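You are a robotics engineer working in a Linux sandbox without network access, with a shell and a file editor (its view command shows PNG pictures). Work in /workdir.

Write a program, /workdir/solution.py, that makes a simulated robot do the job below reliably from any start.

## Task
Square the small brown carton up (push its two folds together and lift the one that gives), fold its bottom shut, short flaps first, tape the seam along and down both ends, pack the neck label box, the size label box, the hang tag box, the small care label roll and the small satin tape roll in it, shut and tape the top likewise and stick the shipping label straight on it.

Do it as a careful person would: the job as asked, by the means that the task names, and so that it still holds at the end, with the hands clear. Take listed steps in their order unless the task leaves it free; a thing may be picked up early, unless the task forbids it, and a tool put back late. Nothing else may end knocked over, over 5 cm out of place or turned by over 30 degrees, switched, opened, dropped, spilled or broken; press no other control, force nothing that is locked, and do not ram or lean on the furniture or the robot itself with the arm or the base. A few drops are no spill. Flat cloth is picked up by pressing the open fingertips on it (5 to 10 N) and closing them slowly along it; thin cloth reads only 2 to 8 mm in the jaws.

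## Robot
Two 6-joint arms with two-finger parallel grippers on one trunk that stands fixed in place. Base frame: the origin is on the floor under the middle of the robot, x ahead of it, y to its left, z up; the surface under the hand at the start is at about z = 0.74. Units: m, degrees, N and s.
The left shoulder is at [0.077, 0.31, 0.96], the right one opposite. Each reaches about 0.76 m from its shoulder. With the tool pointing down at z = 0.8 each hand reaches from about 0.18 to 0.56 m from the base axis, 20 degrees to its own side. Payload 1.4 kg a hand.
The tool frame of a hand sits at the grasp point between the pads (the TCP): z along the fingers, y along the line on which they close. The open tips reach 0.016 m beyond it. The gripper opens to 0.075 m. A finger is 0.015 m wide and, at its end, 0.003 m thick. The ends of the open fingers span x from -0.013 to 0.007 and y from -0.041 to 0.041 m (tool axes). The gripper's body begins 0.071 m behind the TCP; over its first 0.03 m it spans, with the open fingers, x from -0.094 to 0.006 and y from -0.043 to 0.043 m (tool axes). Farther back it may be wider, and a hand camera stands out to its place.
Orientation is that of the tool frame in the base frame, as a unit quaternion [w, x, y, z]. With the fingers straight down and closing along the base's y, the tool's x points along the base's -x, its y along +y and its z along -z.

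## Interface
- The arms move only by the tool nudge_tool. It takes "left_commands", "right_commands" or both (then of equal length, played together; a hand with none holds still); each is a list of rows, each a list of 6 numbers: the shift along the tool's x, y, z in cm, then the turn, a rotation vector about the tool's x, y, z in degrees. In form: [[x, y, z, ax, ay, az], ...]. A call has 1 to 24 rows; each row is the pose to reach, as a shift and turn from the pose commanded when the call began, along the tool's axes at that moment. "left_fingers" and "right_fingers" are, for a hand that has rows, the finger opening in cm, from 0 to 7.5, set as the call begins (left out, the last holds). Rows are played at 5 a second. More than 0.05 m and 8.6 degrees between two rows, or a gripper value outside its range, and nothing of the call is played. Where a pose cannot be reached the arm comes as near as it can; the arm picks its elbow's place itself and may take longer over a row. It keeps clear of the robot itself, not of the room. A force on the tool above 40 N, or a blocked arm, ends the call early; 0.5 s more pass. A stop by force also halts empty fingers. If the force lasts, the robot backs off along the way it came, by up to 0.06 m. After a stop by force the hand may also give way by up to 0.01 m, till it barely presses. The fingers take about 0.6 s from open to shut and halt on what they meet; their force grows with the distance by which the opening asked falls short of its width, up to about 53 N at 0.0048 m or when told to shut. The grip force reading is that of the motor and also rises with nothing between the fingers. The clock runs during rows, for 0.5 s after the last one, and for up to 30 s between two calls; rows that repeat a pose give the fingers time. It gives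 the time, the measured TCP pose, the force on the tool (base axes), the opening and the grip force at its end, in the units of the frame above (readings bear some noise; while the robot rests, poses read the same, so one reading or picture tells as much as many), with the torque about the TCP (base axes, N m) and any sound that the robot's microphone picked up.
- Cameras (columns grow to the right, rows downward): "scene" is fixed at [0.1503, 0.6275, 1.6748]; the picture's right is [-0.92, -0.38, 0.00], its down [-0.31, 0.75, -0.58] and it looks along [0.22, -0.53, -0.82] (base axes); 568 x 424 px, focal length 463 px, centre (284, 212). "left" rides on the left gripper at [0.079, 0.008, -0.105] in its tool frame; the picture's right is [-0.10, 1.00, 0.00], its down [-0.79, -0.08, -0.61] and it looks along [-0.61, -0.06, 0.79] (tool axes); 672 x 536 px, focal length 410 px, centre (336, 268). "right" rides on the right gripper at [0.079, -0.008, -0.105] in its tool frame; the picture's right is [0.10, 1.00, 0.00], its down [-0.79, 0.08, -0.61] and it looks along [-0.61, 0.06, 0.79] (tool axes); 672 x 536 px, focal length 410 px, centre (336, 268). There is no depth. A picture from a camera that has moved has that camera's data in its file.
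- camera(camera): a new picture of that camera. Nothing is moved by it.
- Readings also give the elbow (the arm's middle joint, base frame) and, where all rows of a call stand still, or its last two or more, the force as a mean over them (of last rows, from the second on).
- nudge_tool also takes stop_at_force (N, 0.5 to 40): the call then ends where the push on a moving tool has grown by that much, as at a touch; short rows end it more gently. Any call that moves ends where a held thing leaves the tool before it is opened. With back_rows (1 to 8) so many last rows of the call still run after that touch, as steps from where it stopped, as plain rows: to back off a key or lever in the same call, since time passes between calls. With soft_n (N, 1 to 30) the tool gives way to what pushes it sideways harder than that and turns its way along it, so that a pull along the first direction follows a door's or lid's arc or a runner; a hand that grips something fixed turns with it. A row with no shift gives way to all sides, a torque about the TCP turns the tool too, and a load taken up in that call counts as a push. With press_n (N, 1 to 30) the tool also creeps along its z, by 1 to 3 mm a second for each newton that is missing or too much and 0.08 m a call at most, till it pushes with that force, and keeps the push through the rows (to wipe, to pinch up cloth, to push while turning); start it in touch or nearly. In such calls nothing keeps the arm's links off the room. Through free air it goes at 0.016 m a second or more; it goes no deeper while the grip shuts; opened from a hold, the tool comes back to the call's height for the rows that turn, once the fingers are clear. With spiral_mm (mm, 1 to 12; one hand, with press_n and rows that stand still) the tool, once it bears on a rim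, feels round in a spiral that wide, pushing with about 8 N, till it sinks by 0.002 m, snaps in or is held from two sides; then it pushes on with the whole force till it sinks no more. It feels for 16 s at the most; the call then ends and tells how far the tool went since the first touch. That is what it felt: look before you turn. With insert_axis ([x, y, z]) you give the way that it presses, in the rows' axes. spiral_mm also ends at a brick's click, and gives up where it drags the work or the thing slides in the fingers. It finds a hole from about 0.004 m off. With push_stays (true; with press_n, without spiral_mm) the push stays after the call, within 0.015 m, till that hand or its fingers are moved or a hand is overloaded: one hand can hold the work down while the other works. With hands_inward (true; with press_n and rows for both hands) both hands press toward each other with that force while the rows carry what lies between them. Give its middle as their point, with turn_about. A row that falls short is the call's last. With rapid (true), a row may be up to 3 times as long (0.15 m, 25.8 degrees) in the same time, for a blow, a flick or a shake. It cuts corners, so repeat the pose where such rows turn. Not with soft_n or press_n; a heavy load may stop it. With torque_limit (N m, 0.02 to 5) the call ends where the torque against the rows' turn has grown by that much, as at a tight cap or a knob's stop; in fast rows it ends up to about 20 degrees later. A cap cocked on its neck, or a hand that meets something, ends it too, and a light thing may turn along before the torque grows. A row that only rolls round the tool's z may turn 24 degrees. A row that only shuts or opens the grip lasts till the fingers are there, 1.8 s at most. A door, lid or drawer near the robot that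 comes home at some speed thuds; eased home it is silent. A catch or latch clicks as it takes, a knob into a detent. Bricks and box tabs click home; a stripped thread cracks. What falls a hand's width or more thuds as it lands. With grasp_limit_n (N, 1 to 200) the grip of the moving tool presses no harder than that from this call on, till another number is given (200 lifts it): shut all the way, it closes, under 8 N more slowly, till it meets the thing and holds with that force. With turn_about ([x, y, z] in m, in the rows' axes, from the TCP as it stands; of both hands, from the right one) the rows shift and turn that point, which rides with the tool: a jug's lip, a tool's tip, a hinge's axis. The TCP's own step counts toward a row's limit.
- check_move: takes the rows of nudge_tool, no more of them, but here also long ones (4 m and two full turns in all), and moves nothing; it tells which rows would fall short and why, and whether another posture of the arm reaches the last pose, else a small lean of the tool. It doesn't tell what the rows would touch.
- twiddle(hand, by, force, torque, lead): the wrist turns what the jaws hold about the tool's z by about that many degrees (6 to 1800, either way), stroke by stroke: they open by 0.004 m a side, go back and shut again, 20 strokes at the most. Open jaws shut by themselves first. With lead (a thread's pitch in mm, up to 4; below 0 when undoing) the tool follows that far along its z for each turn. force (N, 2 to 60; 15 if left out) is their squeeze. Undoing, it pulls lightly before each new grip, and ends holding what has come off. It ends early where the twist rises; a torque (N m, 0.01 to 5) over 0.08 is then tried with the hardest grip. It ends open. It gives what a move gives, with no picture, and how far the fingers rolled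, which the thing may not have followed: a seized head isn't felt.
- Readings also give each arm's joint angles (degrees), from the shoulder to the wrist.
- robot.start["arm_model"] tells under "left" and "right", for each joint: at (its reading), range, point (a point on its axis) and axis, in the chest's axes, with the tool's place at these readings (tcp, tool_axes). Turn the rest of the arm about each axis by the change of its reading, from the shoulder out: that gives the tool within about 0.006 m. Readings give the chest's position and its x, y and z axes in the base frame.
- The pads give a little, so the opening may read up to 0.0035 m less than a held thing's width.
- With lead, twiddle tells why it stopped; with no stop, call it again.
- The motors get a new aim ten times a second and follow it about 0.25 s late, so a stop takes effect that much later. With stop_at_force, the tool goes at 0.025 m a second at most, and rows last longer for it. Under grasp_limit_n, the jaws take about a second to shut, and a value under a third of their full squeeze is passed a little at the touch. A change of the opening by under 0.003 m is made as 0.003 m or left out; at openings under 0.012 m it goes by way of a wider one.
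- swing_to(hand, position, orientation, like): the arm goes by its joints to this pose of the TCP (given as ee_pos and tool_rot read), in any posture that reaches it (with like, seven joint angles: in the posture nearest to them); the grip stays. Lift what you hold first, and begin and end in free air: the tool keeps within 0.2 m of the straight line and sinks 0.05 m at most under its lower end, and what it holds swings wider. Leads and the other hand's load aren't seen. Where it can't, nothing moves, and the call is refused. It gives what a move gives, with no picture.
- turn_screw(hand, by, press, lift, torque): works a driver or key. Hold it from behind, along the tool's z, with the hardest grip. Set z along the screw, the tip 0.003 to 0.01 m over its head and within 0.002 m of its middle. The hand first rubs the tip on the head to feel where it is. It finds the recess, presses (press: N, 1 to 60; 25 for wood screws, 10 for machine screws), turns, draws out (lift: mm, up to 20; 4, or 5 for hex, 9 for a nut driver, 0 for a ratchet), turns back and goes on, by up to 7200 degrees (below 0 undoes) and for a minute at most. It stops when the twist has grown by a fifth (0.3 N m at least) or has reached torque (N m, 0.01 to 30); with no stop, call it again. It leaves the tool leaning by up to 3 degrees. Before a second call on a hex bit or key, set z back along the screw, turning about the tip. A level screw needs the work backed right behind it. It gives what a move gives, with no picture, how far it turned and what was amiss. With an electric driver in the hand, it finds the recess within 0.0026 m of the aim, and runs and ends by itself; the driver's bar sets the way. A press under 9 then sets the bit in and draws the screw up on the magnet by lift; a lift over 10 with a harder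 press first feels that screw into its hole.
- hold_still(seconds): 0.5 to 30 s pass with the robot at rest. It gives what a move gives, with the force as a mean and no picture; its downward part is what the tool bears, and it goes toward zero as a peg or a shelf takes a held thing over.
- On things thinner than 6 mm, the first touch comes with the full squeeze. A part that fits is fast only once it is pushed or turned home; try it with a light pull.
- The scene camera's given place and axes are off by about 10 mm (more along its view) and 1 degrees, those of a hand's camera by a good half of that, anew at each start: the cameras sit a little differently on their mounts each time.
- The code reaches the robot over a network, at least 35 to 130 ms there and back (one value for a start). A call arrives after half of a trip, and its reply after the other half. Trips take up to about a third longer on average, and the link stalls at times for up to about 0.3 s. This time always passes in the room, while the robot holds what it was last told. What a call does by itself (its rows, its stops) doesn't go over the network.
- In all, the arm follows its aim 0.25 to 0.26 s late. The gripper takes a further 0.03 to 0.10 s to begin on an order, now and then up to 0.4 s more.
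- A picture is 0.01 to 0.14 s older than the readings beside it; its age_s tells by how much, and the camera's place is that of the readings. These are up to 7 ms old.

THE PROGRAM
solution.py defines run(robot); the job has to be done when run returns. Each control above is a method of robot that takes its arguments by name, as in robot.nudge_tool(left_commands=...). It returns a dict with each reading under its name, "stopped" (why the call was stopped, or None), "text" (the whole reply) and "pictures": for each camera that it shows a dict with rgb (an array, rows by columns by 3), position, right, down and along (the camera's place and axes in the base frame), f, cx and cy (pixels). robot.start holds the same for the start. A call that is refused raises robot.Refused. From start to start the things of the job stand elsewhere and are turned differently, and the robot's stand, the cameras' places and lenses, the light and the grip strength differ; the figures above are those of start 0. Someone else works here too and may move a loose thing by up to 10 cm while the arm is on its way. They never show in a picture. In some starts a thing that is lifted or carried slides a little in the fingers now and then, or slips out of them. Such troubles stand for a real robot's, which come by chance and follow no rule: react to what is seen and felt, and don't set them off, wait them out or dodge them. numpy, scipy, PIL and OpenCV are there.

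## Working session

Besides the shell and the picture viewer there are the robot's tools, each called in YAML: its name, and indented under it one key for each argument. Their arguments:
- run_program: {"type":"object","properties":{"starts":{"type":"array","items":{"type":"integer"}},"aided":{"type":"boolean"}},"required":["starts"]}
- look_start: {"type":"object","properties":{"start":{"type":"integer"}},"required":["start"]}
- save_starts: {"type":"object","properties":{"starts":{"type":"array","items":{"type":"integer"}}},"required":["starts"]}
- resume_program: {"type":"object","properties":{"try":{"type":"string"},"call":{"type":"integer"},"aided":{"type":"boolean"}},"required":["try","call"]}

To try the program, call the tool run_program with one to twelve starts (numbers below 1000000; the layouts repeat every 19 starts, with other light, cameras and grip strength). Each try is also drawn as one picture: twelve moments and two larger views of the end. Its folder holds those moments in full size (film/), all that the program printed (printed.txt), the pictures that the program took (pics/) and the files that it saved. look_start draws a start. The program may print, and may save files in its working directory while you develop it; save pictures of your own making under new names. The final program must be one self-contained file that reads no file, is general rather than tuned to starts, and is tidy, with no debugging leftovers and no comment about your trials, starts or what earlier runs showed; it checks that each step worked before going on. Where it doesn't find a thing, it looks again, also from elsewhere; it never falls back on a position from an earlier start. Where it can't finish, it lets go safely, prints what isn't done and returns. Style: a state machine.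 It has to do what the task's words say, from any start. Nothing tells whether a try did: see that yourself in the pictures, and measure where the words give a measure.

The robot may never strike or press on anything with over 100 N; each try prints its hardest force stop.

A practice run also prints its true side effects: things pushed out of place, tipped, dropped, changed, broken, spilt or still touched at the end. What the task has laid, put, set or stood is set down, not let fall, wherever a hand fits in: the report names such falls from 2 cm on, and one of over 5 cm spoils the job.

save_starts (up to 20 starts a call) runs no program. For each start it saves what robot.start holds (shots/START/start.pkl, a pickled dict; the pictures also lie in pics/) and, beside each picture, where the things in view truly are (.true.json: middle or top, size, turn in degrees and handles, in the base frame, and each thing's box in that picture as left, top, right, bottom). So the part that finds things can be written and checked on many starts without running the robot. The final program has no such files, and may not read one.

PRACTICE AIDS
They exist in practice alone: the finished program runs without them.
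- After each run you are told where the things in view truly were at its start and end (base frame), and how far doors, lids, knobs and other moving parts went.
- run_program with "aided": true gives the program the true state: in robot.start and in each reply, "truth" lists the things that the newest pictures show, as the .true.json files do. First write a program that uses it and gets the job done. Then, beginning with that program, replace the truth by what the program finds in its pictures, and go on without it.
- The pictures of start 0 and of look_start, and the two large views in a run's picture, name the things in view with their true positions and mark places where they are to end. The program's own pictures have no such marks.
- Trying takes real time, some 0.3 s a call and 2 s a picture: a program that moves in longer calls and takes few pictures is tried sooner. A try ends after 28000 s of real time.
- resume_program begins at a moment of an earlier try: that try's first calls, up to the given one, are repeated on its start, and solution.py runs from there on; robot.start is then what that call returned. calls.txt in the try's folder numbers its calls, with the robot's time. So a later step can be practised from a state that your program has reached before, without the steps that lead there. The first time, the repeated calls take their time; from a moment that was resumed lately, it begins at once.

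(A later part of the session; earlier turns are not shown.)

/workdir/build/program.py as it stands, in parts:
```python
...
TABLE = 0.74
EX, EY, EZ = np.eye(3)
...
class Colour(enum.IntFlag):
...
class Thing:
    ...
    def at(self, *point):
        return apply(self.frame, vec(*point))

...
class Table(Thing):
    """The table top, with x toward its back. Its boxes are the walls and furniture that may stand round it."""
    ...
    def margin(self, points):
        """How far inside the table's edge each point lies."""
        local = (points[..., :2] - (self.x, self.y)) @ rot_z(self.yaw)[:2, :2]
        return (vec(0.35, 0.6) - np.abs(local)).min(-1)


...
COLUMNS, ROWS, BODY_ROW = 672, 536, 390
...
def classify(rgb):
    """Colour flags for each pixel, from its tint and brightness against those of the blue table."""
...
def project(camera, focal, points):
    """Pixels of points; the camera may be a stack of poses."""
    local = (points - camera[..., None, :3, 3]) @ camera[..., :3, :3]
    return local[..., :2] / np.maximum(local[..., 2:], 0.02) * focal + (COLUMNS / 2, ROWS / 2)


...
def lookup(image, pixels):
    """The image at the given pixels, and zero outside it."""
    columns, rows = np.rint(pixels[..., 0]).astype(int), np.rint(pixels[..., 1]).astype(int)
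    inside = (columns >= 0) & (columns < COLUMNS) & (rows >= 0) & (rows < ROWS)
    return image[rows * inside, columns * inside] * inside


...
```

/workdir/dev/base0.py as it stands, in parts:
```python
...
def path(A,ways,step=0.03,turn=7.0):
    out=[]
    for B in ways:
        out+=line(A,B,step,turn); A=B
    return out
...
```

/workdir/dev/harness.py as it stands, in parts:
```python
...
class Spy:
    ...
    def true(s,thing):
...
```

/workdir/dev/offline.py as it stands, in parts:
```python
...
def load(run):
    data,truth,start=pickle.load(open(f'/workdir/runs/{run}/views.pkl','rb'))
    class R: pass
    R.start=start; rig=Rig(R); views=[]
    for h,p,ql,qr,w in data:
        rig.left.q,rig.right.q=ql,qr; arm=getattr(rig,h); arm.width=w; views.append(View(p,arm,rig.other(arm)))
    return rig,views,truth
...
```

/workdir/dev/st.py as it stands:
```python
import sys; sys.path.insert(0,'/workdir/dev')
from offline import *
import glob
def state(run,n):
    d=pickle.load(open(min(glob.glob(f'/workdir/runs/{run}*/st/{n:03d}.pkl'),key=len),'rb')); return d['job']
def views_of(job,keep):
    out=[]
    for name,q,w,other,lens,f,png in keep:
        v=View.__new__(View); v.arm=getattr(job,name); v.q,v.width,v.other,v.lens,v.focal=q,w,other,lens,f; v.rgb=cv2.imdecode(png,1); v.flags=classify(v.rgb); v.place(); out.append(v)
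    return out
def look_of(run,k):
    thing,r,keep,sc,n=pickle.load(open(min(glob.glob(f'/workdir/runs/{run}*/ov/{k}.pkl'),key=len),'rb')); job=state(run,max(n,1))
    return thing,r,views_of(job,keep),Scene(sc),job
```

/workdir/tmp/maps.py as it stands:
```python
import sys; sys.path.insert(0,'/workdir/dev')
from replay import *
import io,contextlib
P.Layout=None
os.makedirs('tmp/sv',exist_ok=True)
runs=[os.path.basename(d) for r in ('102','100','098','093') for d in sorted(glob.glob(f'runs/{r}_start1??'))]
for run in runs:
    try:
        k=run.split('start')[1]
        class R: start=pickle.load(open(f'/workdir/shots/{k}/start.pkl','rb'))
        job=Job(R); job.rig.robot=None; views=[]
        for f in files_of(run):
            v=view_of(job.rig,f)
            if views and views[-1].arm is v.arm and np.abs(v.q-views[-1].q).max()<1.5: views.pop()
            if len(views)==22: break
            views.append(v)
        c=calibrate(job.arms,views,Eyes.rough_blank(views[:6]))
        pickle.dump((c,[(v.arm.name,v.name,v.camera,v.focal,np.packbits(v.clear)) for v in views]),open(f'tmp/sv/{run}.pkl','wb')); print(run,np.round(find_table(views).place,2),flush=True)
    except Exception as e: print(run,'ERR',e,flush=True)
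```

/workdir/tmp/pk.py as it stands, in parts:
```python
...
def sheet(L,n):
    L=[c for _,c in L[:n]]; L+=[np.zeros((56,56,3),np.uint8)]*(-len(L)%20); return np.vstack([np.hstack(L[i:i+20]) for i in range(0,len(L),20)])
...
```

```bash
cd /workdir; cat tmp/h141.py; grep -n "class Grasp" -A60 src/i_handling.py; sed -n 121,200p src/h_eyes.py
```

```text
import sys; sys.path.insert(0,'/workdir/dev')
from replay import *
np.set_printoptions(precision=3,suppress=True)
job=pickle.load(open('tmp/job_102_start141.pkl','rb')); sc=job.scene; sc.note(Gun(.578,-.509,8)); job.layout=Layout(job.rig,sc)
sc.note(sc['neck label box'].placed((.45,.33,0)))
good=sc['hang tag box']
packing = replace(job.layout.spit, stance='upright')
for dx,dy,da in ((0,0,0),(.005,0,0),(.01,0,0),(-.005,0,0),(0,.005,0),(0,-.005,0)):
    g=sc.note(good.placed(good.place+(dx,dy,da)))
    st = Stowage(job.layout, job.unpacked, packing, job.layout.keep_out(job.carton))
    tk=st.takings(g); print(g.place,[(t.arm.name,round(t.good.yaw),t.pitch,round(t.offset,3),t.skew,round(t.reach().ease(sc.boxes(g)),2),round(t.arm.room(t.reach().poses),1)) for t in tk])
    r=st.relocation(g); print('   ',r and (r[0].pitch,r[0].skew,r[0].offset,r[1].place,r[0].arm.postures([r[0].pose(r[0].aligned(g))])[0]))
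215:class Grasp:
216-    """A hand about a good, across its width; the fingers point along its x, that far beyond its middle.
217-
218-    A hand that comes askew turns the good into line as it shuts.
219-    """
220-    arm: Arm
221-    good: Good
222-    pitch: float
223-    offset: float = 0.0
224-    skew: float = 0.0
225-
226-    @property
227-    def opening(self):
228-        return OPEN if self.skew else min(OPEN, self.good.size[1] + 0.022)
229-
230-    def aligned(self, good):
231-        x, y, _ = good.over(self.offset, 0, 0) - rot_z(good.yaw + self.skew) @ EX * self.offset
232-        return good.placed((x, y, good.yaw + self.skew))
233-
234-    def pose(self, good):
235-        point = good.at(self.offset + 0.007 * math.tan(rad(max(self.pitch, 0))), 0, good.size[2] - 0.016)
236-        return tip_at(down(good.yaw, self.pitch), point)
237-
238-    def reach(self, good=None):
239-        T = self.pose(good or self.aligned(self.good))
240-        return Reach(self.arm, [T, raised(T, 0.03)], self.opening, gap=0.006)
241-
242-
243-def tipping_poses(thing, side, yaw, pitch):
244-    """The way down onto a thing on edge, the tilt that takes it past its balance, and the way off it."""
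245-    half, middle = thing.thickness / 2, thing.centre[2] - TABLE
246-    T = tip_at(down(thing.yaw + yaw, pitch), thing.centre + EZ * (middle - 0.018))
247-    hinge = pose(rot_z(thing.yaw), thing.over(0, side * half, 0))
248-    tilts = [hinge @ pose(rot(-EX * side, angle), ZERO) @ inverse(hinge) @ T
249-             for angle in steps(0, azimuth((middle, half)) + 14, 6)]
250-    return [raised(T, HOVER), T, *tilts, shifted(tilts[-1], EZ * 0.01 - tilts[-1][:3, 2] * 0.045)]
251-
252-
253-@dataclass(frozen=True)
254-class Berth:
255-    """A good's place on the carton's middle line: how far right of its middle and how far above its floor.
256-
257-    The good is lowered by lead to the left of that place, clear of its neighbour, and then moved up to it.
258-    """
259-    along: float
260-    layer: float
261-    pitch: float
262-    offset: float
263-    lead: float = 0.006
264-
265-    def holding(self, good, carton):
266-        x, y, z = carton.over(0, -self.along, 2 * CARD + 0.0005 + self.layer)
267-        return replace(good, x=x, y=y, yaw=carton.yaw - 90, base=z)
268-
269-
270-BERTHS = {'neck label box': Berth(0.065, 0, 46, 0.01), 'size label box': Berth(0.073, 0.034, 46, 0.002),
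271-          'hang tag box': Berth(-0.047, 0, -3, 0.034), 'care label roll': Berth(0.005, 0.036, 1, 0, 0.016),
272-          'satin tape roll': Berth(-0.064, 0.036, -7, 0, 0.008)}
273-
274-
275-def threaded(arm, start, width, held, carton):
                      for view in views]
            return np.mean(np.concatenate(pixels) != int(feeder.colour))

        return min((Feeder(label.x, label.y, wrap(label.yaw + turn)) for turn in (0, 180)), key=doubt)

    @staticmethod
    def rough_blank(views):
        """The flat carton is by far the largest patch of card."""
        patches = [(size * math.dist(point, view.camera[:3, 3]) ** 2, point) for view in views
                   for point, size in view.blobs(view.has(Colour.CARD), TABLE)]
        if not patches:
            raise Setback('the flat carton was not found')
        point = max(patches, key=lambda each: each[0])[1]
        evidence = [Evidence(view, Carton(0, 0, 0)) for view in views]
        guesses = [Carton(*(point + rot_z(yaw) @ EY * WIDTH / 2)[:2], yaw) for yaw in range(-50, 51, 25)]
        return max((search(guess, evidence, {'x': 0.04, 'y': 0.04, 'yaw': 15}) for guess in guesses),
                   key=lambda result: result[1])[0]

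    def walk_round(self, arm, blank):
        """Pictures of the flat carton from postures as unlike each other as can be."""
        other = self.rig.other(arm)
        self.rig.travel({other: other.rest}, UNSEEN)
        points = np.array([blank.at(0, y, z) for y in np.linspace(-0.185, 0.185, 6) for z in (-0.127, 0.127)])
        Q, _, shown = viewpoints(arm, points, (0.27, 0.48), (38, 88), UNSEEN, at_rest(other))
        if not len(Q):
            raise Setback('the flat carton cannot be looked at')
        Q, chosen, views = Q[shown >= min(0.7, np.percentile(shown, 80))], [arm.aim], []
        for _ in range(8):
            unlike = np.linalg.norm((Q[:, None] - np.array(chosen)) * (1.5, 1.5, 1, 1, 1.5, 0.6), axis=2).min(1)
            chosen.append(Q[np.argmax(unlike)])
        while len(chosen) > 1:
            closest = 1 + np.argmin(np.abs(np.array(chosen[1:]) - arm.aim).max(1))
            self.rig.travel({arm: chosen.pop(closest)}, UNSEEN, rest=1)
            views.append(self.rig.photograph(arm))
        return views

    def seek(self, states, views, arms, boxes):
        """Finds a thing in the pictures at hand, or else looks over the table for it, adding to them.

        If it may be in several states, it takes two close views to tell them apart.
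        """
        def best(pictures):
            return max((find(state, pictures, {}, others) for state in states), key=lambda result: result[1])

        thing = states[0]
        spots = sorted([*OUTSKIRTS, *sum(SURVEY, ())], key=lambda spot: math.dist(spot, thing.place[:2]))
        new, others = views, self.scene.others(thing)
        while True:
            found, quality = best(new) if new else (None, 0.0)
            if quality > HINT and (quality < SURE or states[1:]):
                closer = []
                for _ in states[:2]:
                    closer += self.inspect(found, [nearest(arms, found.place[:2])], boxes, earlier=views + closer)
                found, quality = best(closer)
                views += closer
            if quality > MATCH:
                return self.scene.note(found)
            if not spots:
                raise Setback(f'the {thing.name} was not found')
            spot = spots.pop(0)
            new = self.shoot({nearest(arms, spot): patch(*spot)}, boxes + self.scene.boxes(), (0.36, 0.56),
                             earlier=views)
            views += new

    def inspect(self, thing, arms, boxes, further=0.0, earlier=()):
        """Pictures of a thing from as near as shows the whole of it."""
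        points = thing.points()[::3 if isinstance(thing, Carton) else 1]
        size = np.ptp(points, axis=0).max()
        distances = (0.17 + 0.45 * size + further, 0.3 + 0.6 * size + further)
        return self.shoot(dict.fromkeys(arms, points), boxes + self.scene.boxes(), distances, (40, 80), earlier)

    def match(self, states, views, spreads):
        """The thing as the pictures show it, starting from the states that it may be in; or None."""
        others, best = self.scene.others(states[0]), (None, MATCH)
        for fitting, state in itertools.product((fit, find), states):
            found, quality = fitting(state, views, state.unknowns(spreads), others)
            if quality > best[1]:
                best = replace(found, yaw=state.yaw + wrap(found.yaw - state.yaw, state.period)), quality
            if best[0] and state is states[-1]:
                return self.scene.note(best[0])
```

```bash
cd /workdir; pkill -f tmp/maps.py; cat dev/replay.py | head -70; grep -n "def has" -A8 src/f_vision.py; grep -n "rig.table\|self.table\b\|scene\['table'\]" src/*.py | head -30; grep -n "def ease" -B12 -A22 src/c_planning.py; grep -n "def room" -A14 src/b_arm.py; grep -n "takings\|relocation" src/k_job.py; ls runs/102_start139/pics | head -30
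```

```text
"""Rebuilds the survey of an unaided try from its pictures: job=rebuilt('102_start139')."""
import sys,os,json; sys.path.insert(0,'/workdir/dev')
from st import *
import program as P
def view_of(rig,f):
    j=json.load(open(f[:-3]+'json')); C=camera_pose(j); arm=getattr(rig,f.split('_')[-1][:-4])
    T=C@inverse(arm.lens); q0=np.reshape(arm.postures(T[None])[0],(-1,6))[0]
    r=least_squares(lambda q:(arm.nominal(q)-T)[:3].ravel(),q0)
    v=View.__new__(View); v.arm,v.q,v.width,v.lens,v.focal=arm,r.x,.0749,arm.lens,j['f']; o=rig.other(arm).balls(rig.other(arm).q); v.other=(o[0]-EZ*9,o[1]); v.name=os.path.basename(f)[:-4]
    v.rgb=cv2.imread(f)[...,::-1].copy(); v.flags=classify(v.rgb); v.place(); return v
def files_of(run): return [f for f in sorted(glob.glob(f'/workdir/runs/{run}/pics/*.png')) if not os.path.basename(f).startswith('000')]
def rebuilt(run,extra=0):
    k=run.split('start')[1]
    class R: start=pickle.load(open(f'/workdir/shots/{k}/start.pkl','rb'))
    job=Job(R); job.rig.robot=None; views=[]
    for f in files_of(run):
        v=view_of(job.rig,f)
        if views and views[-1].arm is v.arm and np.abs(v.q-views[-1].q).max()<1.5: views.pop()
        if len(views)==22+extra: break
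        views.append(v)
    sc=job.scene; sc.note(calibrate(job.arms,views[:22],Eyes.rough_blank(views[:6])))
    for v in views: v.place()
    job.rig.table=sc.note(find_table(views))
    for thing in (Board(0,0,0),Gun(.45,-.5,0),Label(.6,-.3,0),*sorted(GOODS,key=lambda g:isinstance(g,PrintedRoll))):
        t,q=find(thing,views,{},sc.others(thing)); sc.note(t); print(t.name,np.round(t.place,3),'q%.2f'%q)
    label=sc['shipping label']; sc.note(label.placed(sc.note(Eyes.feeder_under(label,views)).place))
    print('carton',sc['carton'].place,'feeder',sc['label feeder'].place,'table',sc['table'].place)
    job.layout=L=Layout(job.rig,sc); print('blank',L.blank.place,'stood',L.stood.place,'bottom',L.bottom.place,'spit',L.spit.place,'top',L.top.place,'parked',L.parked.place)
    return job,views
if __name__=='__main__':
    np.set_printoptions(precision=3,suppress=True)
    for run in sys.argv[1:]:
        job,views=rebuilt(run); pickle.dump(job,open(f'/workdir/tmp/job_{run}.pkl','wb'))
111:    def has(self, colour):
112-        return ((self.flags & int(colour)) > 0) & self.clear
113-
114-    def cover(self, solids, margin=0):
115-        mask = silhouette([self.pixels(solid) for solid in solids])
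116-        return (cv2.dilate(mask, disc(margin)) if margin else mask) > 0
117-
118-    def shows(self, points):
119-        return lookup(self.clear, self.pixels(points)).mean()
src/c_planning.py:82:        self.table = table if arm.held is not None else None
src/c_planning.py:90:        if self.table:
src/c_planning.py:92:            inside = self.table.margin(held.mean(1)) / 2
src/d_rig.py:10:        self.sounds, self.table = [], None
src/d_rig.py:97:        cares = ((0.025, self.table), (0.015, self.table), (0.006, None))
src/j_layout.py:20:        self.scene, self.table = scene, rig.table
src/j_layout.py:40:                    1 + self.table.margin(np.array([carton.over(0, 0, 0) for carton in cartons])).min() / 0.04 - 3)
src/j_layout.py:142:                        self.table.margin(place.centre) / 0.06,
src/j_layout.py:143:                        1.5 + self.table.margin(apply(place.frame, shape)).min() / 0.06)
src/j_layout.py:168:            margins = [self.table.margin(apply(T, Gun.ROLL)) for T in frames]
src/j_layout.py:190:            room = min(gap(lattice(flat.boxes()), boxes) / 0.02, self.table.margin(flat.place) / 0.06)
src/j_layout.py:250:        self.arms, self.scene, self.table = layout.arms, layout.scene, layout.table
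src/j_layout.py:284:        left, points = self.arms[0], lattice(TRUNK[:1] + self.scene.boxes(good, self.table))
src/j_layout.py:287:        spots = spots[(self.table.margin(spots) > 0.03) & (taken.query(spots)[0] > 0.045)]
src/j_layout.py:292:            if fresh and taken.query(outline[:, :2])[0].min() > 0.026 and self.table.margin(outline).min() > 0.01:
src/j_layout.py:316:            return math.dist(place.place[:2], good.place[:2]) + 2 * max(0, 0.08 - self.table.margin(place.place))
src/k_job.py:187:        self.rig.table = self.scene['table']
33-    """Some poses that an arm must take in a step, and the gap that it should then keep to things."""
34-    arm: Arm
35-    poses: list
36-    width: float = 0.0
37-    held: object = None
38-    gap: float = 0.015
39-
40-    def clearance(self, boxes):
41-        Q = self.arm.postures(self.poses)[0]
42-        return min(box_gaps(*self.arm.balls(Q, self.width, self.held), TRUNK + boxes).min() / self.gap,
43-                   self.arm.own_gap(Q, self.width).min() / 0.012)
44-
45:    def ease(self, boxes):
46-        """1 if the arm has room to spare in its joints and to the boxes, below 0 if it cannot take the poses."""
47-        room = self.arm.room(self.poses) / 6
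48-        return room if room < 0 else min(1.0, room, self.clearance(boxes))
49-
50-    def points(self):
51-        centres, radii = self.arm.balls(self.arm.postures(self.poses)[0], self.width, self.held)
52-        return (centres[:, :, None] + radii[:, None, None] * SPHERE).reshape(-1, 3)
53-
54-
55-def easiest(options, merit, cost=lambda option: 0.0):
56-    """The option whose merit, which is 1 at most, exceeds its cost by most; and that merit."""
57-    best, record = None, -np.inf
58-    for option in sorted(options, key=cost):
59-        if 1 - cost(option) <= record:
60-            break
61-        value = merit(option) - cost(option)
62-        if value > record:
63-            best, record = option, value
64-    return best, record + cost(best)
65-
66-
67-def finely(way, step=0.012):
116:    def room(self, poses):
117-        return self.postures(poses)[1].min()
118-
119-    def joints(self, poses):
120-        """Joint angles for poses; one just out of reach is leant about its fingertips as little as will do."""
121-        def solved(R, p):
122-            Q, room = self.solve(R, p)
123-            return Q, np.minimum(room, self.own_gap(Q) / 0.002 - 2)
124-
125-        T = np.reshape(poses, (-1, 4, 4))
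126-        Q, room = solved(T[:, :3, :3], T[:, :3, 3])
127-        for k in np.flatnonzero(room < 2):
128-            R = LEANS @ T[k, :3, :3]
129-            options, rooms = solved(R, apply(T[k], FINGERTIP) - R @ FINGERTIP)
130-            best = np.argmax(np.minimum(rooms, 2.5) - LEAN_ANGLES / 20 + rooms / 1000)
212:            if relocation := stowage.relocation(good):
213:                self.relocate(*relocation)
590:            relocation = stowage.relocation(good)
591:            require(relocation, f'the {good.name} is out of reach')
592:            self.relocate(*relocation)
000_left.json
000_left.png
000_right.json
000_right.png
000_scene.json
000_scene.png
004_left.json
004_left.png
005_right.json
005_right.png
008_left.json
008_left.png
009_right.json
009_right.png
011_left.json
011_left.png
012_right.json
012_right.png
016_left.json
016_left.png
019_left.json
019_left.png
021_left.json
021_left.png
024_left.json
024_left.png
026_left.json
026_left.png
029_left.json
029_left.png
```

```bash
cd /workdir; cat > tmp/tb2.py <<'EOF'
import sys; sys.path.insert(0,'/workdir/dev')
from replay import *
np.set_printoptions(precision=2,suppress=True)
TT=pickle.load(open('tmp/tables.pkl','rb'))
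cells = np.stack(np.meshgrid(np.arange(-40, 120), np.arange(-100, 100), 0, indexing='ij'), -1)[:, :, 0] / 100
out={}
for f in sorted(glob.glob('tmp/sv/*.pkl')):
    run=os.path.basename(f)[:-4]
    c,vs=pickle.load(open(f,'rb'))
    top=np.zeros(cells.shape[:2],int); floor=top.copy(); seen=top.copy(); cols=[]
    for arm,name,cam,foc,clear in vs:
        rgb=cv2.imread(f'runs/{run}/pics/{name}.png')[...,::-1].copy(); fl=classify(rgb); cl=np.unpackbits(clear).reshape(ROWS,COLUMNS)>0
        px=project(cam,foc,cells+TABLE*EZ)
        top+=lookup(((fl&int(Colour.TABLE))>0)&cl,px); floor+=lookup(((fl&int(Colour.FLOOR))>0)&cl,px); seen+=lookup(cl,px)
    out[run]=(c,top,floor,seen)
pickle.dump(out,open('tmp/sv_all.pk','wb'))
EOF
time python tmp/tb2.py; ls shots/139/pics; python - <<'EOF'
import json
t=json.load(open('/workdir/shots/139/pics/000_scene.true.json'))
print(str(t)[:1500])
EOF
```

```text
000_left.json
000_left.png
000_left.true.json
000_right.json
000_right.png
000_right.true.json
000_scene.json
000_scene.png
000_scene.true.json
{'time_s': 0.0, 'things': [{'name': 'small brown carton', 'centre': [0.339, 0.009, 0.742], 'size': [0.22, 0.101, 0.004], 'yaw': -123.0, 'tilt': 0, 'foot_top_z': [0.74, 0.743], 'box': [237, 198, 313, 226]}, {'name': 'neck label box', 'centre': [0.41, 0.203, 0.757], 'size': [0.09, 0.05, 0.034], 'yaw': -78.0, 'tilt': 0, 'foot_top_z': [0.74, 0.774], 'box': [218, 217, 246, 253]}, {'name': 'small brown carton inside', 'top': [0.302, 0.033, 0.818], 'size': [0.208, 0.138], 'yaw': -123.0}, {'name': 'size label box', 'centre': [0.212, 0.432, 0.755], 'size': [0.075, 0.045, 0.03], 'yaw': -60.0, 'tilt': 0, 'foot_top_z': [0.74, 0.77], 'box': [280, 300, 315, 344]}, {'name': 'hang tag box', 'centre': [0.426, 0.453, 0.758], 'size': [0.095, 0.052, 0.036],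 'yaw': -14.0, 'tilt': 0, 'foot_top_z': [0.74, 0.776], 'box': [153, 286, 212, 332]}, {'name': 'small care label roll', 'centre': [0.389, 0.332, 0.756], 'size': [0.055, 0.056, 0.032], 'yaw': -14.0, 'tilt': 0, 'foot_top_z': [0.74, 0.772], 'box': [208, 258, 237, 287]}, {'name': 'small satin tape roll', 'centre': [0.252, 0.277, 0.756], 'size': [0.055, 0.056, 0.032], 'yaw': 135.0, 'tilt': 0, 'foot_top_z': [0.74, 0.772], 'box': [281, 252, 310, 281]}, {'name': 'shipping label', 'centre': [0.502, -0.223, 0.815], 'size': [0.064, 0.1, 0.0], 'yaw': -92.0, 'tilt': 0, 'foot_top_z': [0.814, 0.816]}, {'name': 'small brown carton front bottom flap', 'centre': [0.265, 0.057, 0.742], 'handles': [[0.259, 0.103, 0.742]], 'moves': 'turns', 'axis': [0.54, 0.84, 0.0
real	0m24.070s
user	0m23.328s
sys	0m1.828s
```

```bash
cd /workdir; cat > tmp/tb3.py <<'EOF'
import sys; sys.path.insert(0,'/workdir/dev')
from replay import *
np.set_printoptions(precision=2,suppress=True)
TT=pickle.load(open('tmp/tables.pkl','rb')); D=pickle.load(open('tmp/sv_all.pk','rb'))
cells = np.stack(np.meshgrid(np.arange(-40, 120), np.arange(-100, 100), 0, indexing='ij'), -1)[:, :, 0] / 100
offsets = np.moveaxis(np.mgrid[-80:81, -80:81], 0, -1) / 100
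def ft(top,floor,spots,rob=False,w=(0.1,0.3)):
    top, floor = np.float32(top > 3 * floor), np.float32(floor > top)
    def fitted(yaw):
        depth = Table(0, 0, yaw).margin(offsets)
        inside, rim = np.float32(depth > 0), np.float32(np.abs(depth) < 0.04)
        score = (cv2.filter2D(top, -1, inside * (w[0] + w[1] * rim), borderType=cv2.BORDER_CONSTANT)
                 + cv2.filter2D(floor, -1, rim * (1 - inside) - inside, borderType=cv2.BORDER_CONSTANT))
        for s in spots: score[Table(*s[:2],yaw).margin(cells)<0]=0
        if rob: score[Table(0,0,yaw).margin(cells)>-0.1]=0
        return score.max(), Table(*cells.reshape(-1, 3)[score.argmax(), :2], yaw)
    return max(map(fitted, np.arange(-60, 61, 1.5)), key=lambda result: result[0])
ims=[]
for run,(c,top,floor,seen) in D.items():
    k=run.split('start')[1]; T=np.array(TT[int(k)%19])
    th=json.load(open(f'shots/{k}/pics/000_scene.true.json'))['things']
    spots=[t['centre'] for t in th if t['name'].endswith(('box','roll','label','carton'))]
    cs=[c.at(0,y,z) for y in (-.185,.185) for z in (-.127,.127)]
    r=[ft(top,floor,s) for s in ([c.at(0,0,0)],spots)]
    print(run,int(k)%19,[(round(s),t.place-T) for s,t in r],'margins %.3f %.3f'%(Table(*T).margin(np.array(spots)).min(),Table(*T).margin(np.array(cs)).min()),flush=True)
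    if int(k) in (139,120,141,134,127,132):
        im=np.dstack([floor*0,(floor>(top>3*floor))*160,(top>3*floor)*255]).astype(np.uint8); im[seen==0]=90
        im[np.abs(Table(*T).margin(cells))<.006]=(255,255,0); im[np.abs(r[1][1].margin(cells))<.006]=(255,0,0)
        ims.append(cv2.resize(im[::-1,::-1],(600,480),interpolation=cv2.INTER_NEAREST))
sheet(ims,3,.8)
EOF
time python tmp/tb3.py
```

```text
093_start100 5 [(1599, array([0., 0., 0.])), (1599, array([0., 0., 0.]))] margins 0.069 0.012
093_start101 6 [(1130, array([ 0.  , -0.01,  0.  ])), (1130, array([ 0.  , -0.01,  0.  ]))] margins 0.051 -0.045
093_start102 7 [(1483, array([0., 0., 0.])), (1483, array([0., 0., 0.]))] margins 0.084 -0.023
093_start103 8 [(1556, array([0., 0., 0.])), (1556, array([0., 0., 0.]))] margins 0.118 -0.001
098_start112 17 [(1468, array([0., 0., 0.])), (1468, array([0., 0., 0.]))] margins 0.044 0.050
098_start113 18 [(1386, array([0., 0., 0.])), (1386, array([0., 0., 0.]))] margins 0.152 0.049
098_start114 0 [(1438, array([0., 0., 0.])), (1438, array([0., 0., 0.]))] margins 0.122 -0.015
098_start115 1 [(1107, array([0.01, 0.01, 0.  ])), (1107, array([0.01, 0.01, 0.  ]))] margins 0.077 0.032
098_start116 2 [(1569, array([0., 0., 0.])), (1569, array([0., 0., 0.]))] margins 0.078 0.017
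098_start117 3 [(1554, array([0., 0., 0.])), (1554, array([0., 0., 0.]))] margins 0.080 0.065
098_start118 4 [(1251, array([-0.01,  0.01,  3.  ])), (1251, array([-0.01,  0.01,  3.  ]))] margins 0.019 -0.010
098_start119 5 [(1546, array([0., 0., 0.])), (1546, array([0., 0., 0.]))] margins 0.069 0.012
098_start120 6 [(1300, array([0.  , 0.01, 0.  ])), (1300, array([0.  , 0.01, 0.  ]))] margins 0.051 -0.044
098_start121 7 [(1423, array([-0.01,  0.01, -1.5 ])), (1423, array([-0.01,  0.01, -1.5 ]))] margins 0.084 -0.023
098_start122 8 [(1648, array([0., 0., 0.])), (1648, array([0., 0., 0.]))] margins 0.118 -0.001
098_start123 9 [(1517, array([0., 0., 0.])), (1517, array([0., 0., 0.]))] margins 0.120 -0.009
100_start124 10 [(1470, array([ 0.01, -0.01, -1.5 ])), (1470, array([ 0.01, -0.01, -1.5 ]))] margins 0.041 0.045
100_start125 11 [(1546, array([ 0.01, -0.01, -1.5 ])), (1546, array([ 0.01, -0.01, -1.5 ]))] margins 0.096 0.113
100_start126 12 [(1451, array([0., 0., 0.])), (1451, array([0., 0., 0.]))] margins 0.095 -0.007
100_start127 13 [(1546, array([0., 0., 0.])), (1546, array([0., 0., 0.]))] margins 0.086 -0.033
100_start128 14 [(1446, array([0., 0., 0.])), (1446, array([0., 0., 0.]))] margins 0.101 -0.009
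100_start129 15 [(1433, array([ 0.  , -0.01,  0.  ])), (1433, array([ 0.  , -0.01,  0.  ]))] margins 0.106 0.052
100_start130 16 [(1579, array([ 0.  , -0.01, -1.5 ])), (1579, array([ 0.  , -0.01, -1.5 ]))] margins 0.062 0.053
100_start131 17 [(1435, array([0., 0., 0.])), (1435, array([0., 0., 0.]))] margins 0.044 0.050
100_start132 18 [(1349, array([ 0.01, -0.01, -1.5 ])), (1349, array([ 0.01, -0.01, -1.5 ]))] margins 0.107 0.048
100_start133 0 [(1446, array([0., 0., 0.])), (1446, array([0., 0., 0.]))] margins 0.121 -0.015
100_start134 1 [(1111, array([-0.01,  0.  ,  0.  ])), (1111, array([-0.01,  0.  ,  0.  ]))] margins 0.077 0.034
100_start135 2 [(1545, array([0., 0., 0.])), (1545, array([0., 0., 0.]))] margins 0.078 0.016
102_start136 3 [(1564, array([0., 0., 0.])), (1564, array([0., 0., 0.]))] margins 0.080 0.065
102_start137 4 [(1430, array([0., 0., 0.])), (1430, array([0., 0., 0.]))] margins 0.019 -0.010
102_start138 5 [(1533, array([0., 0., 0.])), (1533, array([0., 0., 0.]))] margins 0.069 0.013
102_start139 6 [(1211, array([ 0.  , -0.01,  0.  ])), (1211, array([ 0.  , -0.01,  0.  ]))] margins 0.051 -0.044
102_start140 7 [(1518, array([0.  , 0.01, 0.  ])), (1518, array([0.  , 0.01, 0.  ]))] margins 0.084 -0.023
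102_start141 8 [(1668, array([0., 0., 0.])), (1668, array([0., 0., 0.]))] margins 0.118 -0.000
102_start142 9 [(1514, array([0., 0., 0.])), (1514, array([0., 0., 0.]))] margins 0.120 -0.008
102_start143 10 [(1463, array([ 0.01, -0.01, -1.5 ])), (1463, array([ 0.01, -0.01, -1.5 ]))] margins 0.041 0.047
102_start144 11 [(1500, array([ 0.01, -0.01, -1.5 ])), (1500, array([ 0.01, -0.01, -1.5 ]))] margins 0.143 0.114
102_start145 12 [(1515, array([0.  , 0.01, 0.  ])), (1515, array([0.  , 0.01, 0.  ]))] margins 0.095 -0.007
102_start146 13 [(1687, array([ 0.  , -0.01,  0.  ])), (1687, array([ 0.  , -0.01,  0.  ]))] margins 0.086 -0.034
102_start147 14 [(1569, array([0., 0., 0.])), (1569, array([0., 0., 0.]))] margins 0.101 -0.010
real	1m29.375s
user	1m22.265s
sys	0m7.180s
```

View /workdir/tmp/m.png

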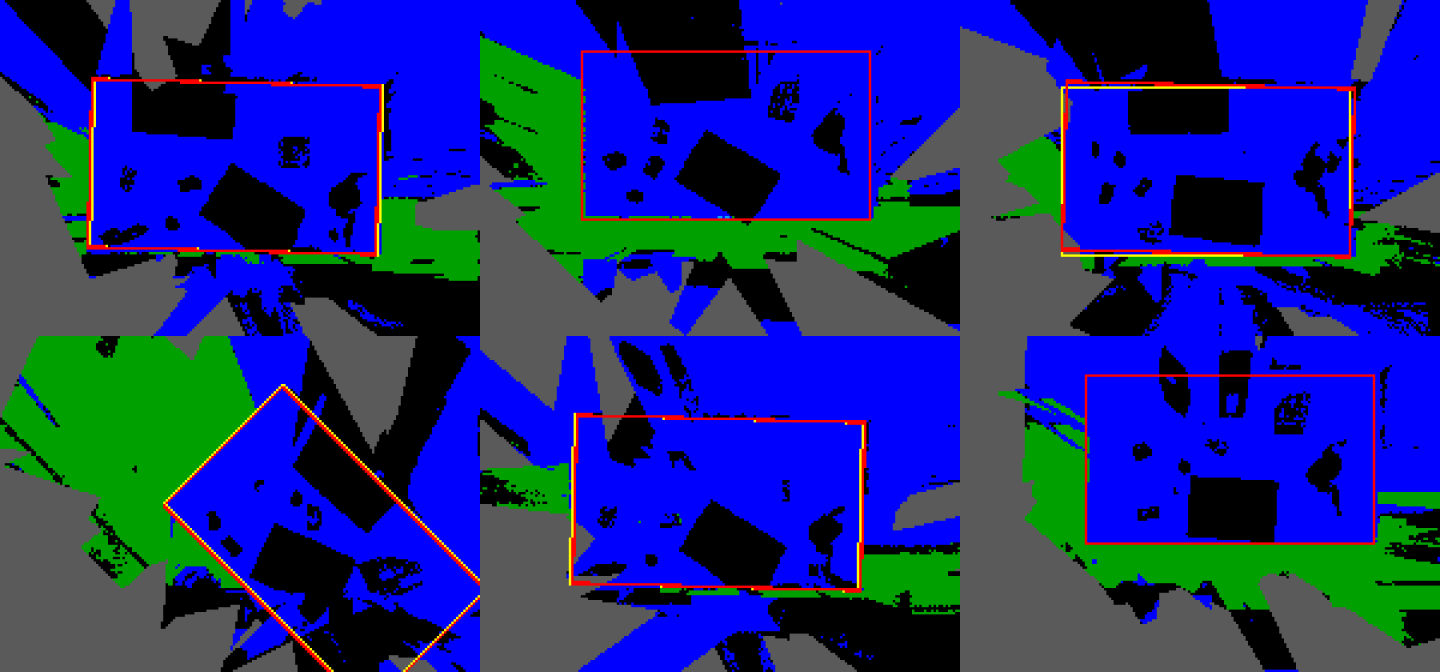

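```bash
cd /workdir; grep -n "def centre" -B1 -A4 src/e_models.py; sed -n 178,216p src/k_job.py; sed -n 545,660p src/k_job.py
```

```text
178-    @property
179:    def centre(self):
180-        return self.at(0, 0, self.thickness / 2)
181-
182-    @property
183-    def thickness(self):
--
237-    @property
238:    def centre(self):
239-        return self.at(*self.ROLL)
240-
241-    @property
242-    def colour(self):
        if not self.eyes.glance(self.scene.note(place), grasp.arm):
            self.eyes.look(place, [grasp.arm])

    # The states.

    def survey(self):
        for arm in self.arms:
            self.rig.synchronise(arm, 0.005)
        self.eyes.survey()
        self.rig.table = self.scene['table']
        self.layout = Layout(self.rig, self.scene)
        return self.clear_space

    def recover(self):
        """Comes first after a slip: finds the thing, and tips it over if it has come to rest on an edge."""
        thing = self.eyes.retrace(self.scene[self.fallen])
        if not thing.edge:
            self.fallen = None
            return self.state
        arm, (hover, T, *tilts, off), flat = self.layout.tipping(thing)
        self.move({arm: hover}, OPEN)
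        self.grip(arm, thing, T, thing.thickness)
        self.play(arm.along(tilts))
        self.release(arm, thing.thickness + 0.025)
        self.scene.note(flat)
        self.play(arm.to(off))
        return self.state

    def clear_space(self):
        """Moves the goods out of the room that the carton and the hands need."""
        self.eyes.take_stock(self.unpacked)
        packing = replace(self.layout.spit, stance='upright')
        stowage = Stowage(self.layout, self.unpacked, packing, self.layout.keep_out(self.carton))
        for good in stowage.misplaced():
            if relocation := stowage.relocation(good):
                self.relocate(*relocation)
                return self.clear_space
            print(f'there is no better place for the {good.name} yet')
        return self.drag_blank
        self.play(*(arm.to(cage_pose(arm, station, 0.015), cage_pose(arm, station, 0.015, 0.04), push=[ZERO])
                    for arm in self.arms))
        return self.eyes.look(station, self.arms)

    def turn_over(self):
        """Lifts the carton between both hands, rolls it half a turn and sets it on its taped bottom."""
        carton = self.carton
        if not near(carton, self.layout.spit, 0.02, 8):
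            self.slide(carton.placed(self.layout.spit.place))
            return self.turn_over

        def through(stages, **options):
            ways = {arm: [spit_pose(arm, carton, *stage) for stage in stages] for arm in self.arms}
            self.play(*(arm.along(way, **options) for arm, way in ways.items()))

        self.move({arm: spit_pose(arm, carton, SPIT_GRIP, 0, 0.02) for arm in self.arms}, 0.0)
        through([(SPIT_GRIP, 0, out) for out in steps(0.02, 0, 0.007)])
        self.play(*(arm.stay(3, carton.toward(-13 * EY * arm.side)) for arm in self.arms))
        through([(height, 0) for height in steps(SPIT_GRIP, SPIT_CLEAR, 0.012)])
        self.scene.note(carton.turned_over())
        through([(SPIT_CLEAR, roll) for roll in steps(0, SPIT_ROLL, 6.9)])
        through([(height, SPIT_ROLL) for height in steps(SPIT_CLEAR, SPIT_DOWN, 0.01)])
        through([(SPIT_DOWN + 0.005, SPIT_ROLL - 5, out) for out in steps(0, 0.025, 0.01)], push=[ZERO])
        return self.review_turn

    def review_turn(self):
        """Sees where the carton stands, and by the tape on its top whether it is still bottom up."""
        carton = self.eyes.look(self.carton, self.arms)
        if len(self.unpacked) == len(GOODS):
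            upright = carton.stance == 'upright'
            inverted = carton.turned_over() if upright else carton
            if all(self.seam_taped(inverted, arm) is upright for arm in self.arms):
                self.scene.note(carton.turned_over())
        return self.pack if self.carton.stance == 'upright' else self.turn_over

    def pack(self):
        """Packs the next good; one that stands awkwardly is first put down somewhere handier."""
        if not self.unpacked:
            self.done.add('goods packed')
            return self.bring_to_station
        self.eyes.take_stock(self.unpacked)
        left, carton, good = self.left, self.carton, self.scene[self.unpacked[0]]
        stowage = Stowage(self.layout, self.unpacked, carton)
        grade, grasp = stowage.fetching(good, self.scene.boxes(good))
        if grade != stowage.DIRECT:
            relocation = stowage.relocation(good)
            require(relocation, f'the {good.name} is out of reach')
            self.relocate(*relocation)
            return self.pack
        good = self.pick(grasp)
        berth = BERTHS[good.name]
        T, opening = grasp.pose(berth.holding(good, carton)), good.size[1] + 0.012
        way = threaded(left, shifted(T, carton.toward((0, berth.lead, 0.006))), opening, left.held, carton)
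        self.move({left: way[-1]}, past=[good])
        require(abs(left.width - good.size[1]) < 0.007, 'the thing slipped out')
        self.play(left.along(way[::-1] + [raised(T, 0.003), T]))
        for aside in (berth.lead + 0.002, berth.lead + 0.008):
            if left.lag[2] > 0.011:
                beside = shifted(T, carton.toward(EY * aside))
                self.play(left.to(raised(T, 0.03), raised(beside, 0.03), raised(beside, 0.003), T, step=0.012))
        require(left.lag[2] < 0.011 and np.linalg.norm(left.lag) < 0.02, f'the {good.name} did not go in')
        require(abs(left.width - good.size[1]) < 0.007, 'the thing slipped out')
        self.release(left, opening)
        del self.scene[self.unpacked.pop(0)]
        self.play(left.along(way))
        return self.review_turn

    def stick_label(self):
        """Peels the label off its feeder, lays its free end on the far flap, lets go and presses it down."""
        left, right, carton = self.left, self.right, self.carton
        station, hold = self.layout.labelling(carton)
        if station is not carton:
            self.slide(station)
            return self.stick_label
        self.move({left: left.rest})
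        label = self.eyes.look(self.scene['shipping label'], [right])
        (before, pinch, *way_off), (above, laid, *way_out) = hold.peeling(label), hold.laying(carton)
        self.move({right: before}, 0.03)
        for back in (0.0, 0.004, 0.008):
            self.play(right.to(shifted(pinch, label.toward(-EX * back)), step=0.01))
            self.play(right.stay(4, grip=0.0))
            if right.width < 0.0015:
                break
            self.play(right.stay(3, grip=0.03))
        else:
            self.play(right.to(before, step=0.01))
            raise Setback('the fingers shut on the feeder')
        self.play(right.to(*way_off, step=0.01))
        right.held = hold.balls()
        self.move({right: above, left: raised(dab_pose(carton, 0.06), 0.06)}, 0.0, [label])
        self.play(right.to(laid, step=0.01))
        self.dab(0.035)
        self.release(right, 0.015)
        self.play(right.to(*way_out, step=0.01))
        self.scene.note(stuck_label(carton))
        self.move({right: right.rest})
        for along, across in ((0, 0), (-0.036, 0.018), (-0.036, -0.018), (0.036, -0.018), (0.036, 0.018)):
            self.dab(along, across)
        self.lift(left)
        return self.check_label

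    def dab(self, along, across=0.0):
        T = dab_pose(self.carton, along, across)
        self.play(self.left.to(raised(self.left.goal, 0.012), raised(T, 0.012), T, push=[ZERO]))
        self.play(self.left.stay(2, -5 * EZ))

    def check_label(self):
        """The label is on the carton, or else still on its feeder."""
        meant = self.scene.note(stuck_label(self.eyes.look(self.carton, [self.left])))
        label = self.eyes.sight(meant, [self.left])
        if not label:
            label = self.eyes.sight(Label(*self.scene['label feeder'].place), [self.right])
            require(label, 'the label is neither on the carton nor on its feeder')
            return self.stick_label
        if near(label, meant, 0.03, 10):
            self.done.add('label stuck on')
```

```bash
cd /workdir; sed -n 108,180p src/k_job.py; grep -n "^def tip_at" -A4 src/*.py; grep -n "FINGERTIP =" src/*.py; grep -n "class Carton" -A45 src/e_models.py | head -70; cat runs/102_start141/printed.txt | head -30; grep -n "stopped\|force" runs/102_start141/calls.txt | head
```

```text
    def release(self, arm, opening):
        arm.load = None
        self.play(arm.stay(1))
        self.play(arm.stay(3, grip=min(opening, OPEN)), grasp_limit_n=200)
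        arm.held = None
        self.taken.pop(arm, None)

    def put(self, arm, T, past=()):
        """Sets what the hand holds down on the table."""
        width = arm.width
        self.move({arm: raised(T, 0.05)}, past=past)
        require(abs(arm.width - width) < 0.007, 'the thing slipped out')
        self.play(arm.to(raised(T, 0.002), step=0.012))
        require(arm.lag[2] < 0.018, 'something is in the way')
        self.release(arm, width + 0.024)
        self.lift(arm, height=0.055)

    def put_back(self, arm):
        thing, T = self.taken[arm]
        self.put(arm, T, [thing])

    def back_off(self, arm):
        with contextlib.suppress(Setback):
            for _ in range(4):
                self.lift(arm)
                if box_gaps(*arm.balls(arm.aim), self.scene.boxes() or FIXTURES).min() > 0.005:
                    break

    def give_up(self, arm):
        """Puts back what a hand holds, or else notes where that has fallen or will."""
        for attempt in range(3):
            if arm.width < 0.01:
                break
            if attempt:
                self.back_off(self.rig.other(arm))
                self.back_off(arm)
            with contextlib.suppress(Setback):
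                self.put_back(arm)
            if arm not in self.taken:
                return
        thing, T = self.taken.pop(arm)
        under = arm.actual @ inverse(T) @ thing.frame
        self.scene.note(thing.placed((*under[:2, 3], azimuth(under[:3, 0]))))
        self.fallen = thing.name

    def let_go(self):
        """Empties the hands and draws them clear."""
        for arm in self.arms:
            if arm in self.taken:
                self.give_up(arm)
            arm.held = arm.load = None
        with contextlib.suppress(Setback):
            self.play(*(arm.stay(3, [ZERO], min(OPEN, arm.width + 0.015)) for arm in self.arms), grasp_limit_n=200)
        for arm in self.arms:
            self.back_off(arm)

    def pick(self, grasp):
        """Takes a good and gives the place that it had."""
        arm, good = grasp.arm, grasp.good
        hover = raised(grasp.pose(grasp.aligned(good)), HOVER)
        good = grasp.aligned(self.approach(arm, good, hover, grasp.opening))
        T = grasp.pose(good)
        self.grip(arm, good, T, good.size[1])
        self.take_up(arm, good.balls(T))
        return good

    def relocate(self, grasp, place):
        good = self.pick(grasp)
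        self.put(grasp.arm, grasp.pose(place), [good])
        if not self.eyes.glance(self.scene.note(place), grasp.arm):
            self.eyes.look(place, [grasp.arm])

src/a_geometry.py:133:def tip_at(R, point):
src/a_geometry.py-134-    """The tool pose that has the ends of the fingers at a point."""
src/a_geometry.py-135-    return pose(R, point - R @ FINGERTIP)
src/a_geometry.py-136-
src/a_geometry.py-137-
src/a_geometry.py:130:FINGERTIP = vec(0.001, 0, 0.017)
69:class Carton(Thing):
70-    """A tube of four walls with a flap at either end of each.
71-
72-    Its frame sits in the middle of the tube: y along the seam to the left, z toward the end that is being
73-    worked on. The stance is 'lying' (on a long wall, whose middle is x and y), 'inverted' (on its open top
74-    flaps) or 'upright'. wall is the angle at the corners of the tube; a flap is at 90 when it is shut.
75-    """
76-    stance: str = 'lying'
77-    wall: float = 2.0
78-    near: float = 0.0
79-    right: float = 0.0
80-    far: float = 0.0
81-    left: float = 0.0
82-    name, colour, other_colours = 'carton', Colour.CARD | Colour.TAPE, Colour.DARK
83-
84-    @property
85-    def across(self):
86-        return vec(sin(self.wall), -cos(self.wall), 0) * WIDTH
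87-
88-    @functools.cached_property
89-    def frame(self):
90-        if self.stance == 'lying':
91-            R = rot_z(self.yaw) @ np.column_stack([EZ, EY, -EX])
92-            return pose(R, vec(self.x, self.y, TABLE + CARD) + R @ self.across / 2)
93-        height = LID if self.stance == 'upright' else LONG_HINGE + FLAP
94-        return pose(rot_z(self.yaw), (self.x, self.y, TABLE + height))
95-
96-    def shut(self):
97-        return replace(self, **dict.fromkeys(FLAPS, 90.0))
98-
99-    def opened(self):
100-        return replace(self, **dict.fromkeys(FLAPS, 0.0))
101-
102-    def turned_over(self):
103-        """It has much the same outline either way up: bottom shut and up, or top open and up."""
104-        if self.stance == 'inverted':
105-            return replace(self.opened(), stance='upright', wall=180 - self.wall)
106-        return replace(self.shut(), stance='inverted', wall=180 - self.wall)
107-
108-    def unknowns(self, spreads):
109-        return spreads if self.stance == 'lying' else {'wall': 2.5, **spreads}
110-
111-    def panels(self):
112-        """Middles, axes and half sizes of the four walls, the four upper and the four lower flaps."""
113-        along = np.array([-EY, unit(self.across), EY, -unit(self.across)])
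114-        out = np.cross(along, EZ)
clear_space: a move was stopped (stopped in row 4 (right hand): the force on the tool passed its limit at 40 N (the readings are from after the stop); the commanded pose is now the measured one)
there is no better place for the hang tag box yet
there is no better place for the hang tag box yet
there is no better place for the hang tag box yet
pack: the hang tag box is out of reach
pack: the hang tag box is out of reach
pack: the hang tag box is out of reach
pack: the hang tag box is out of reach
pack: the hang tag box is out of reach
pack: the hang tag box is out of reach
Not done: goods packed; top shut and taped; label stuck on
```

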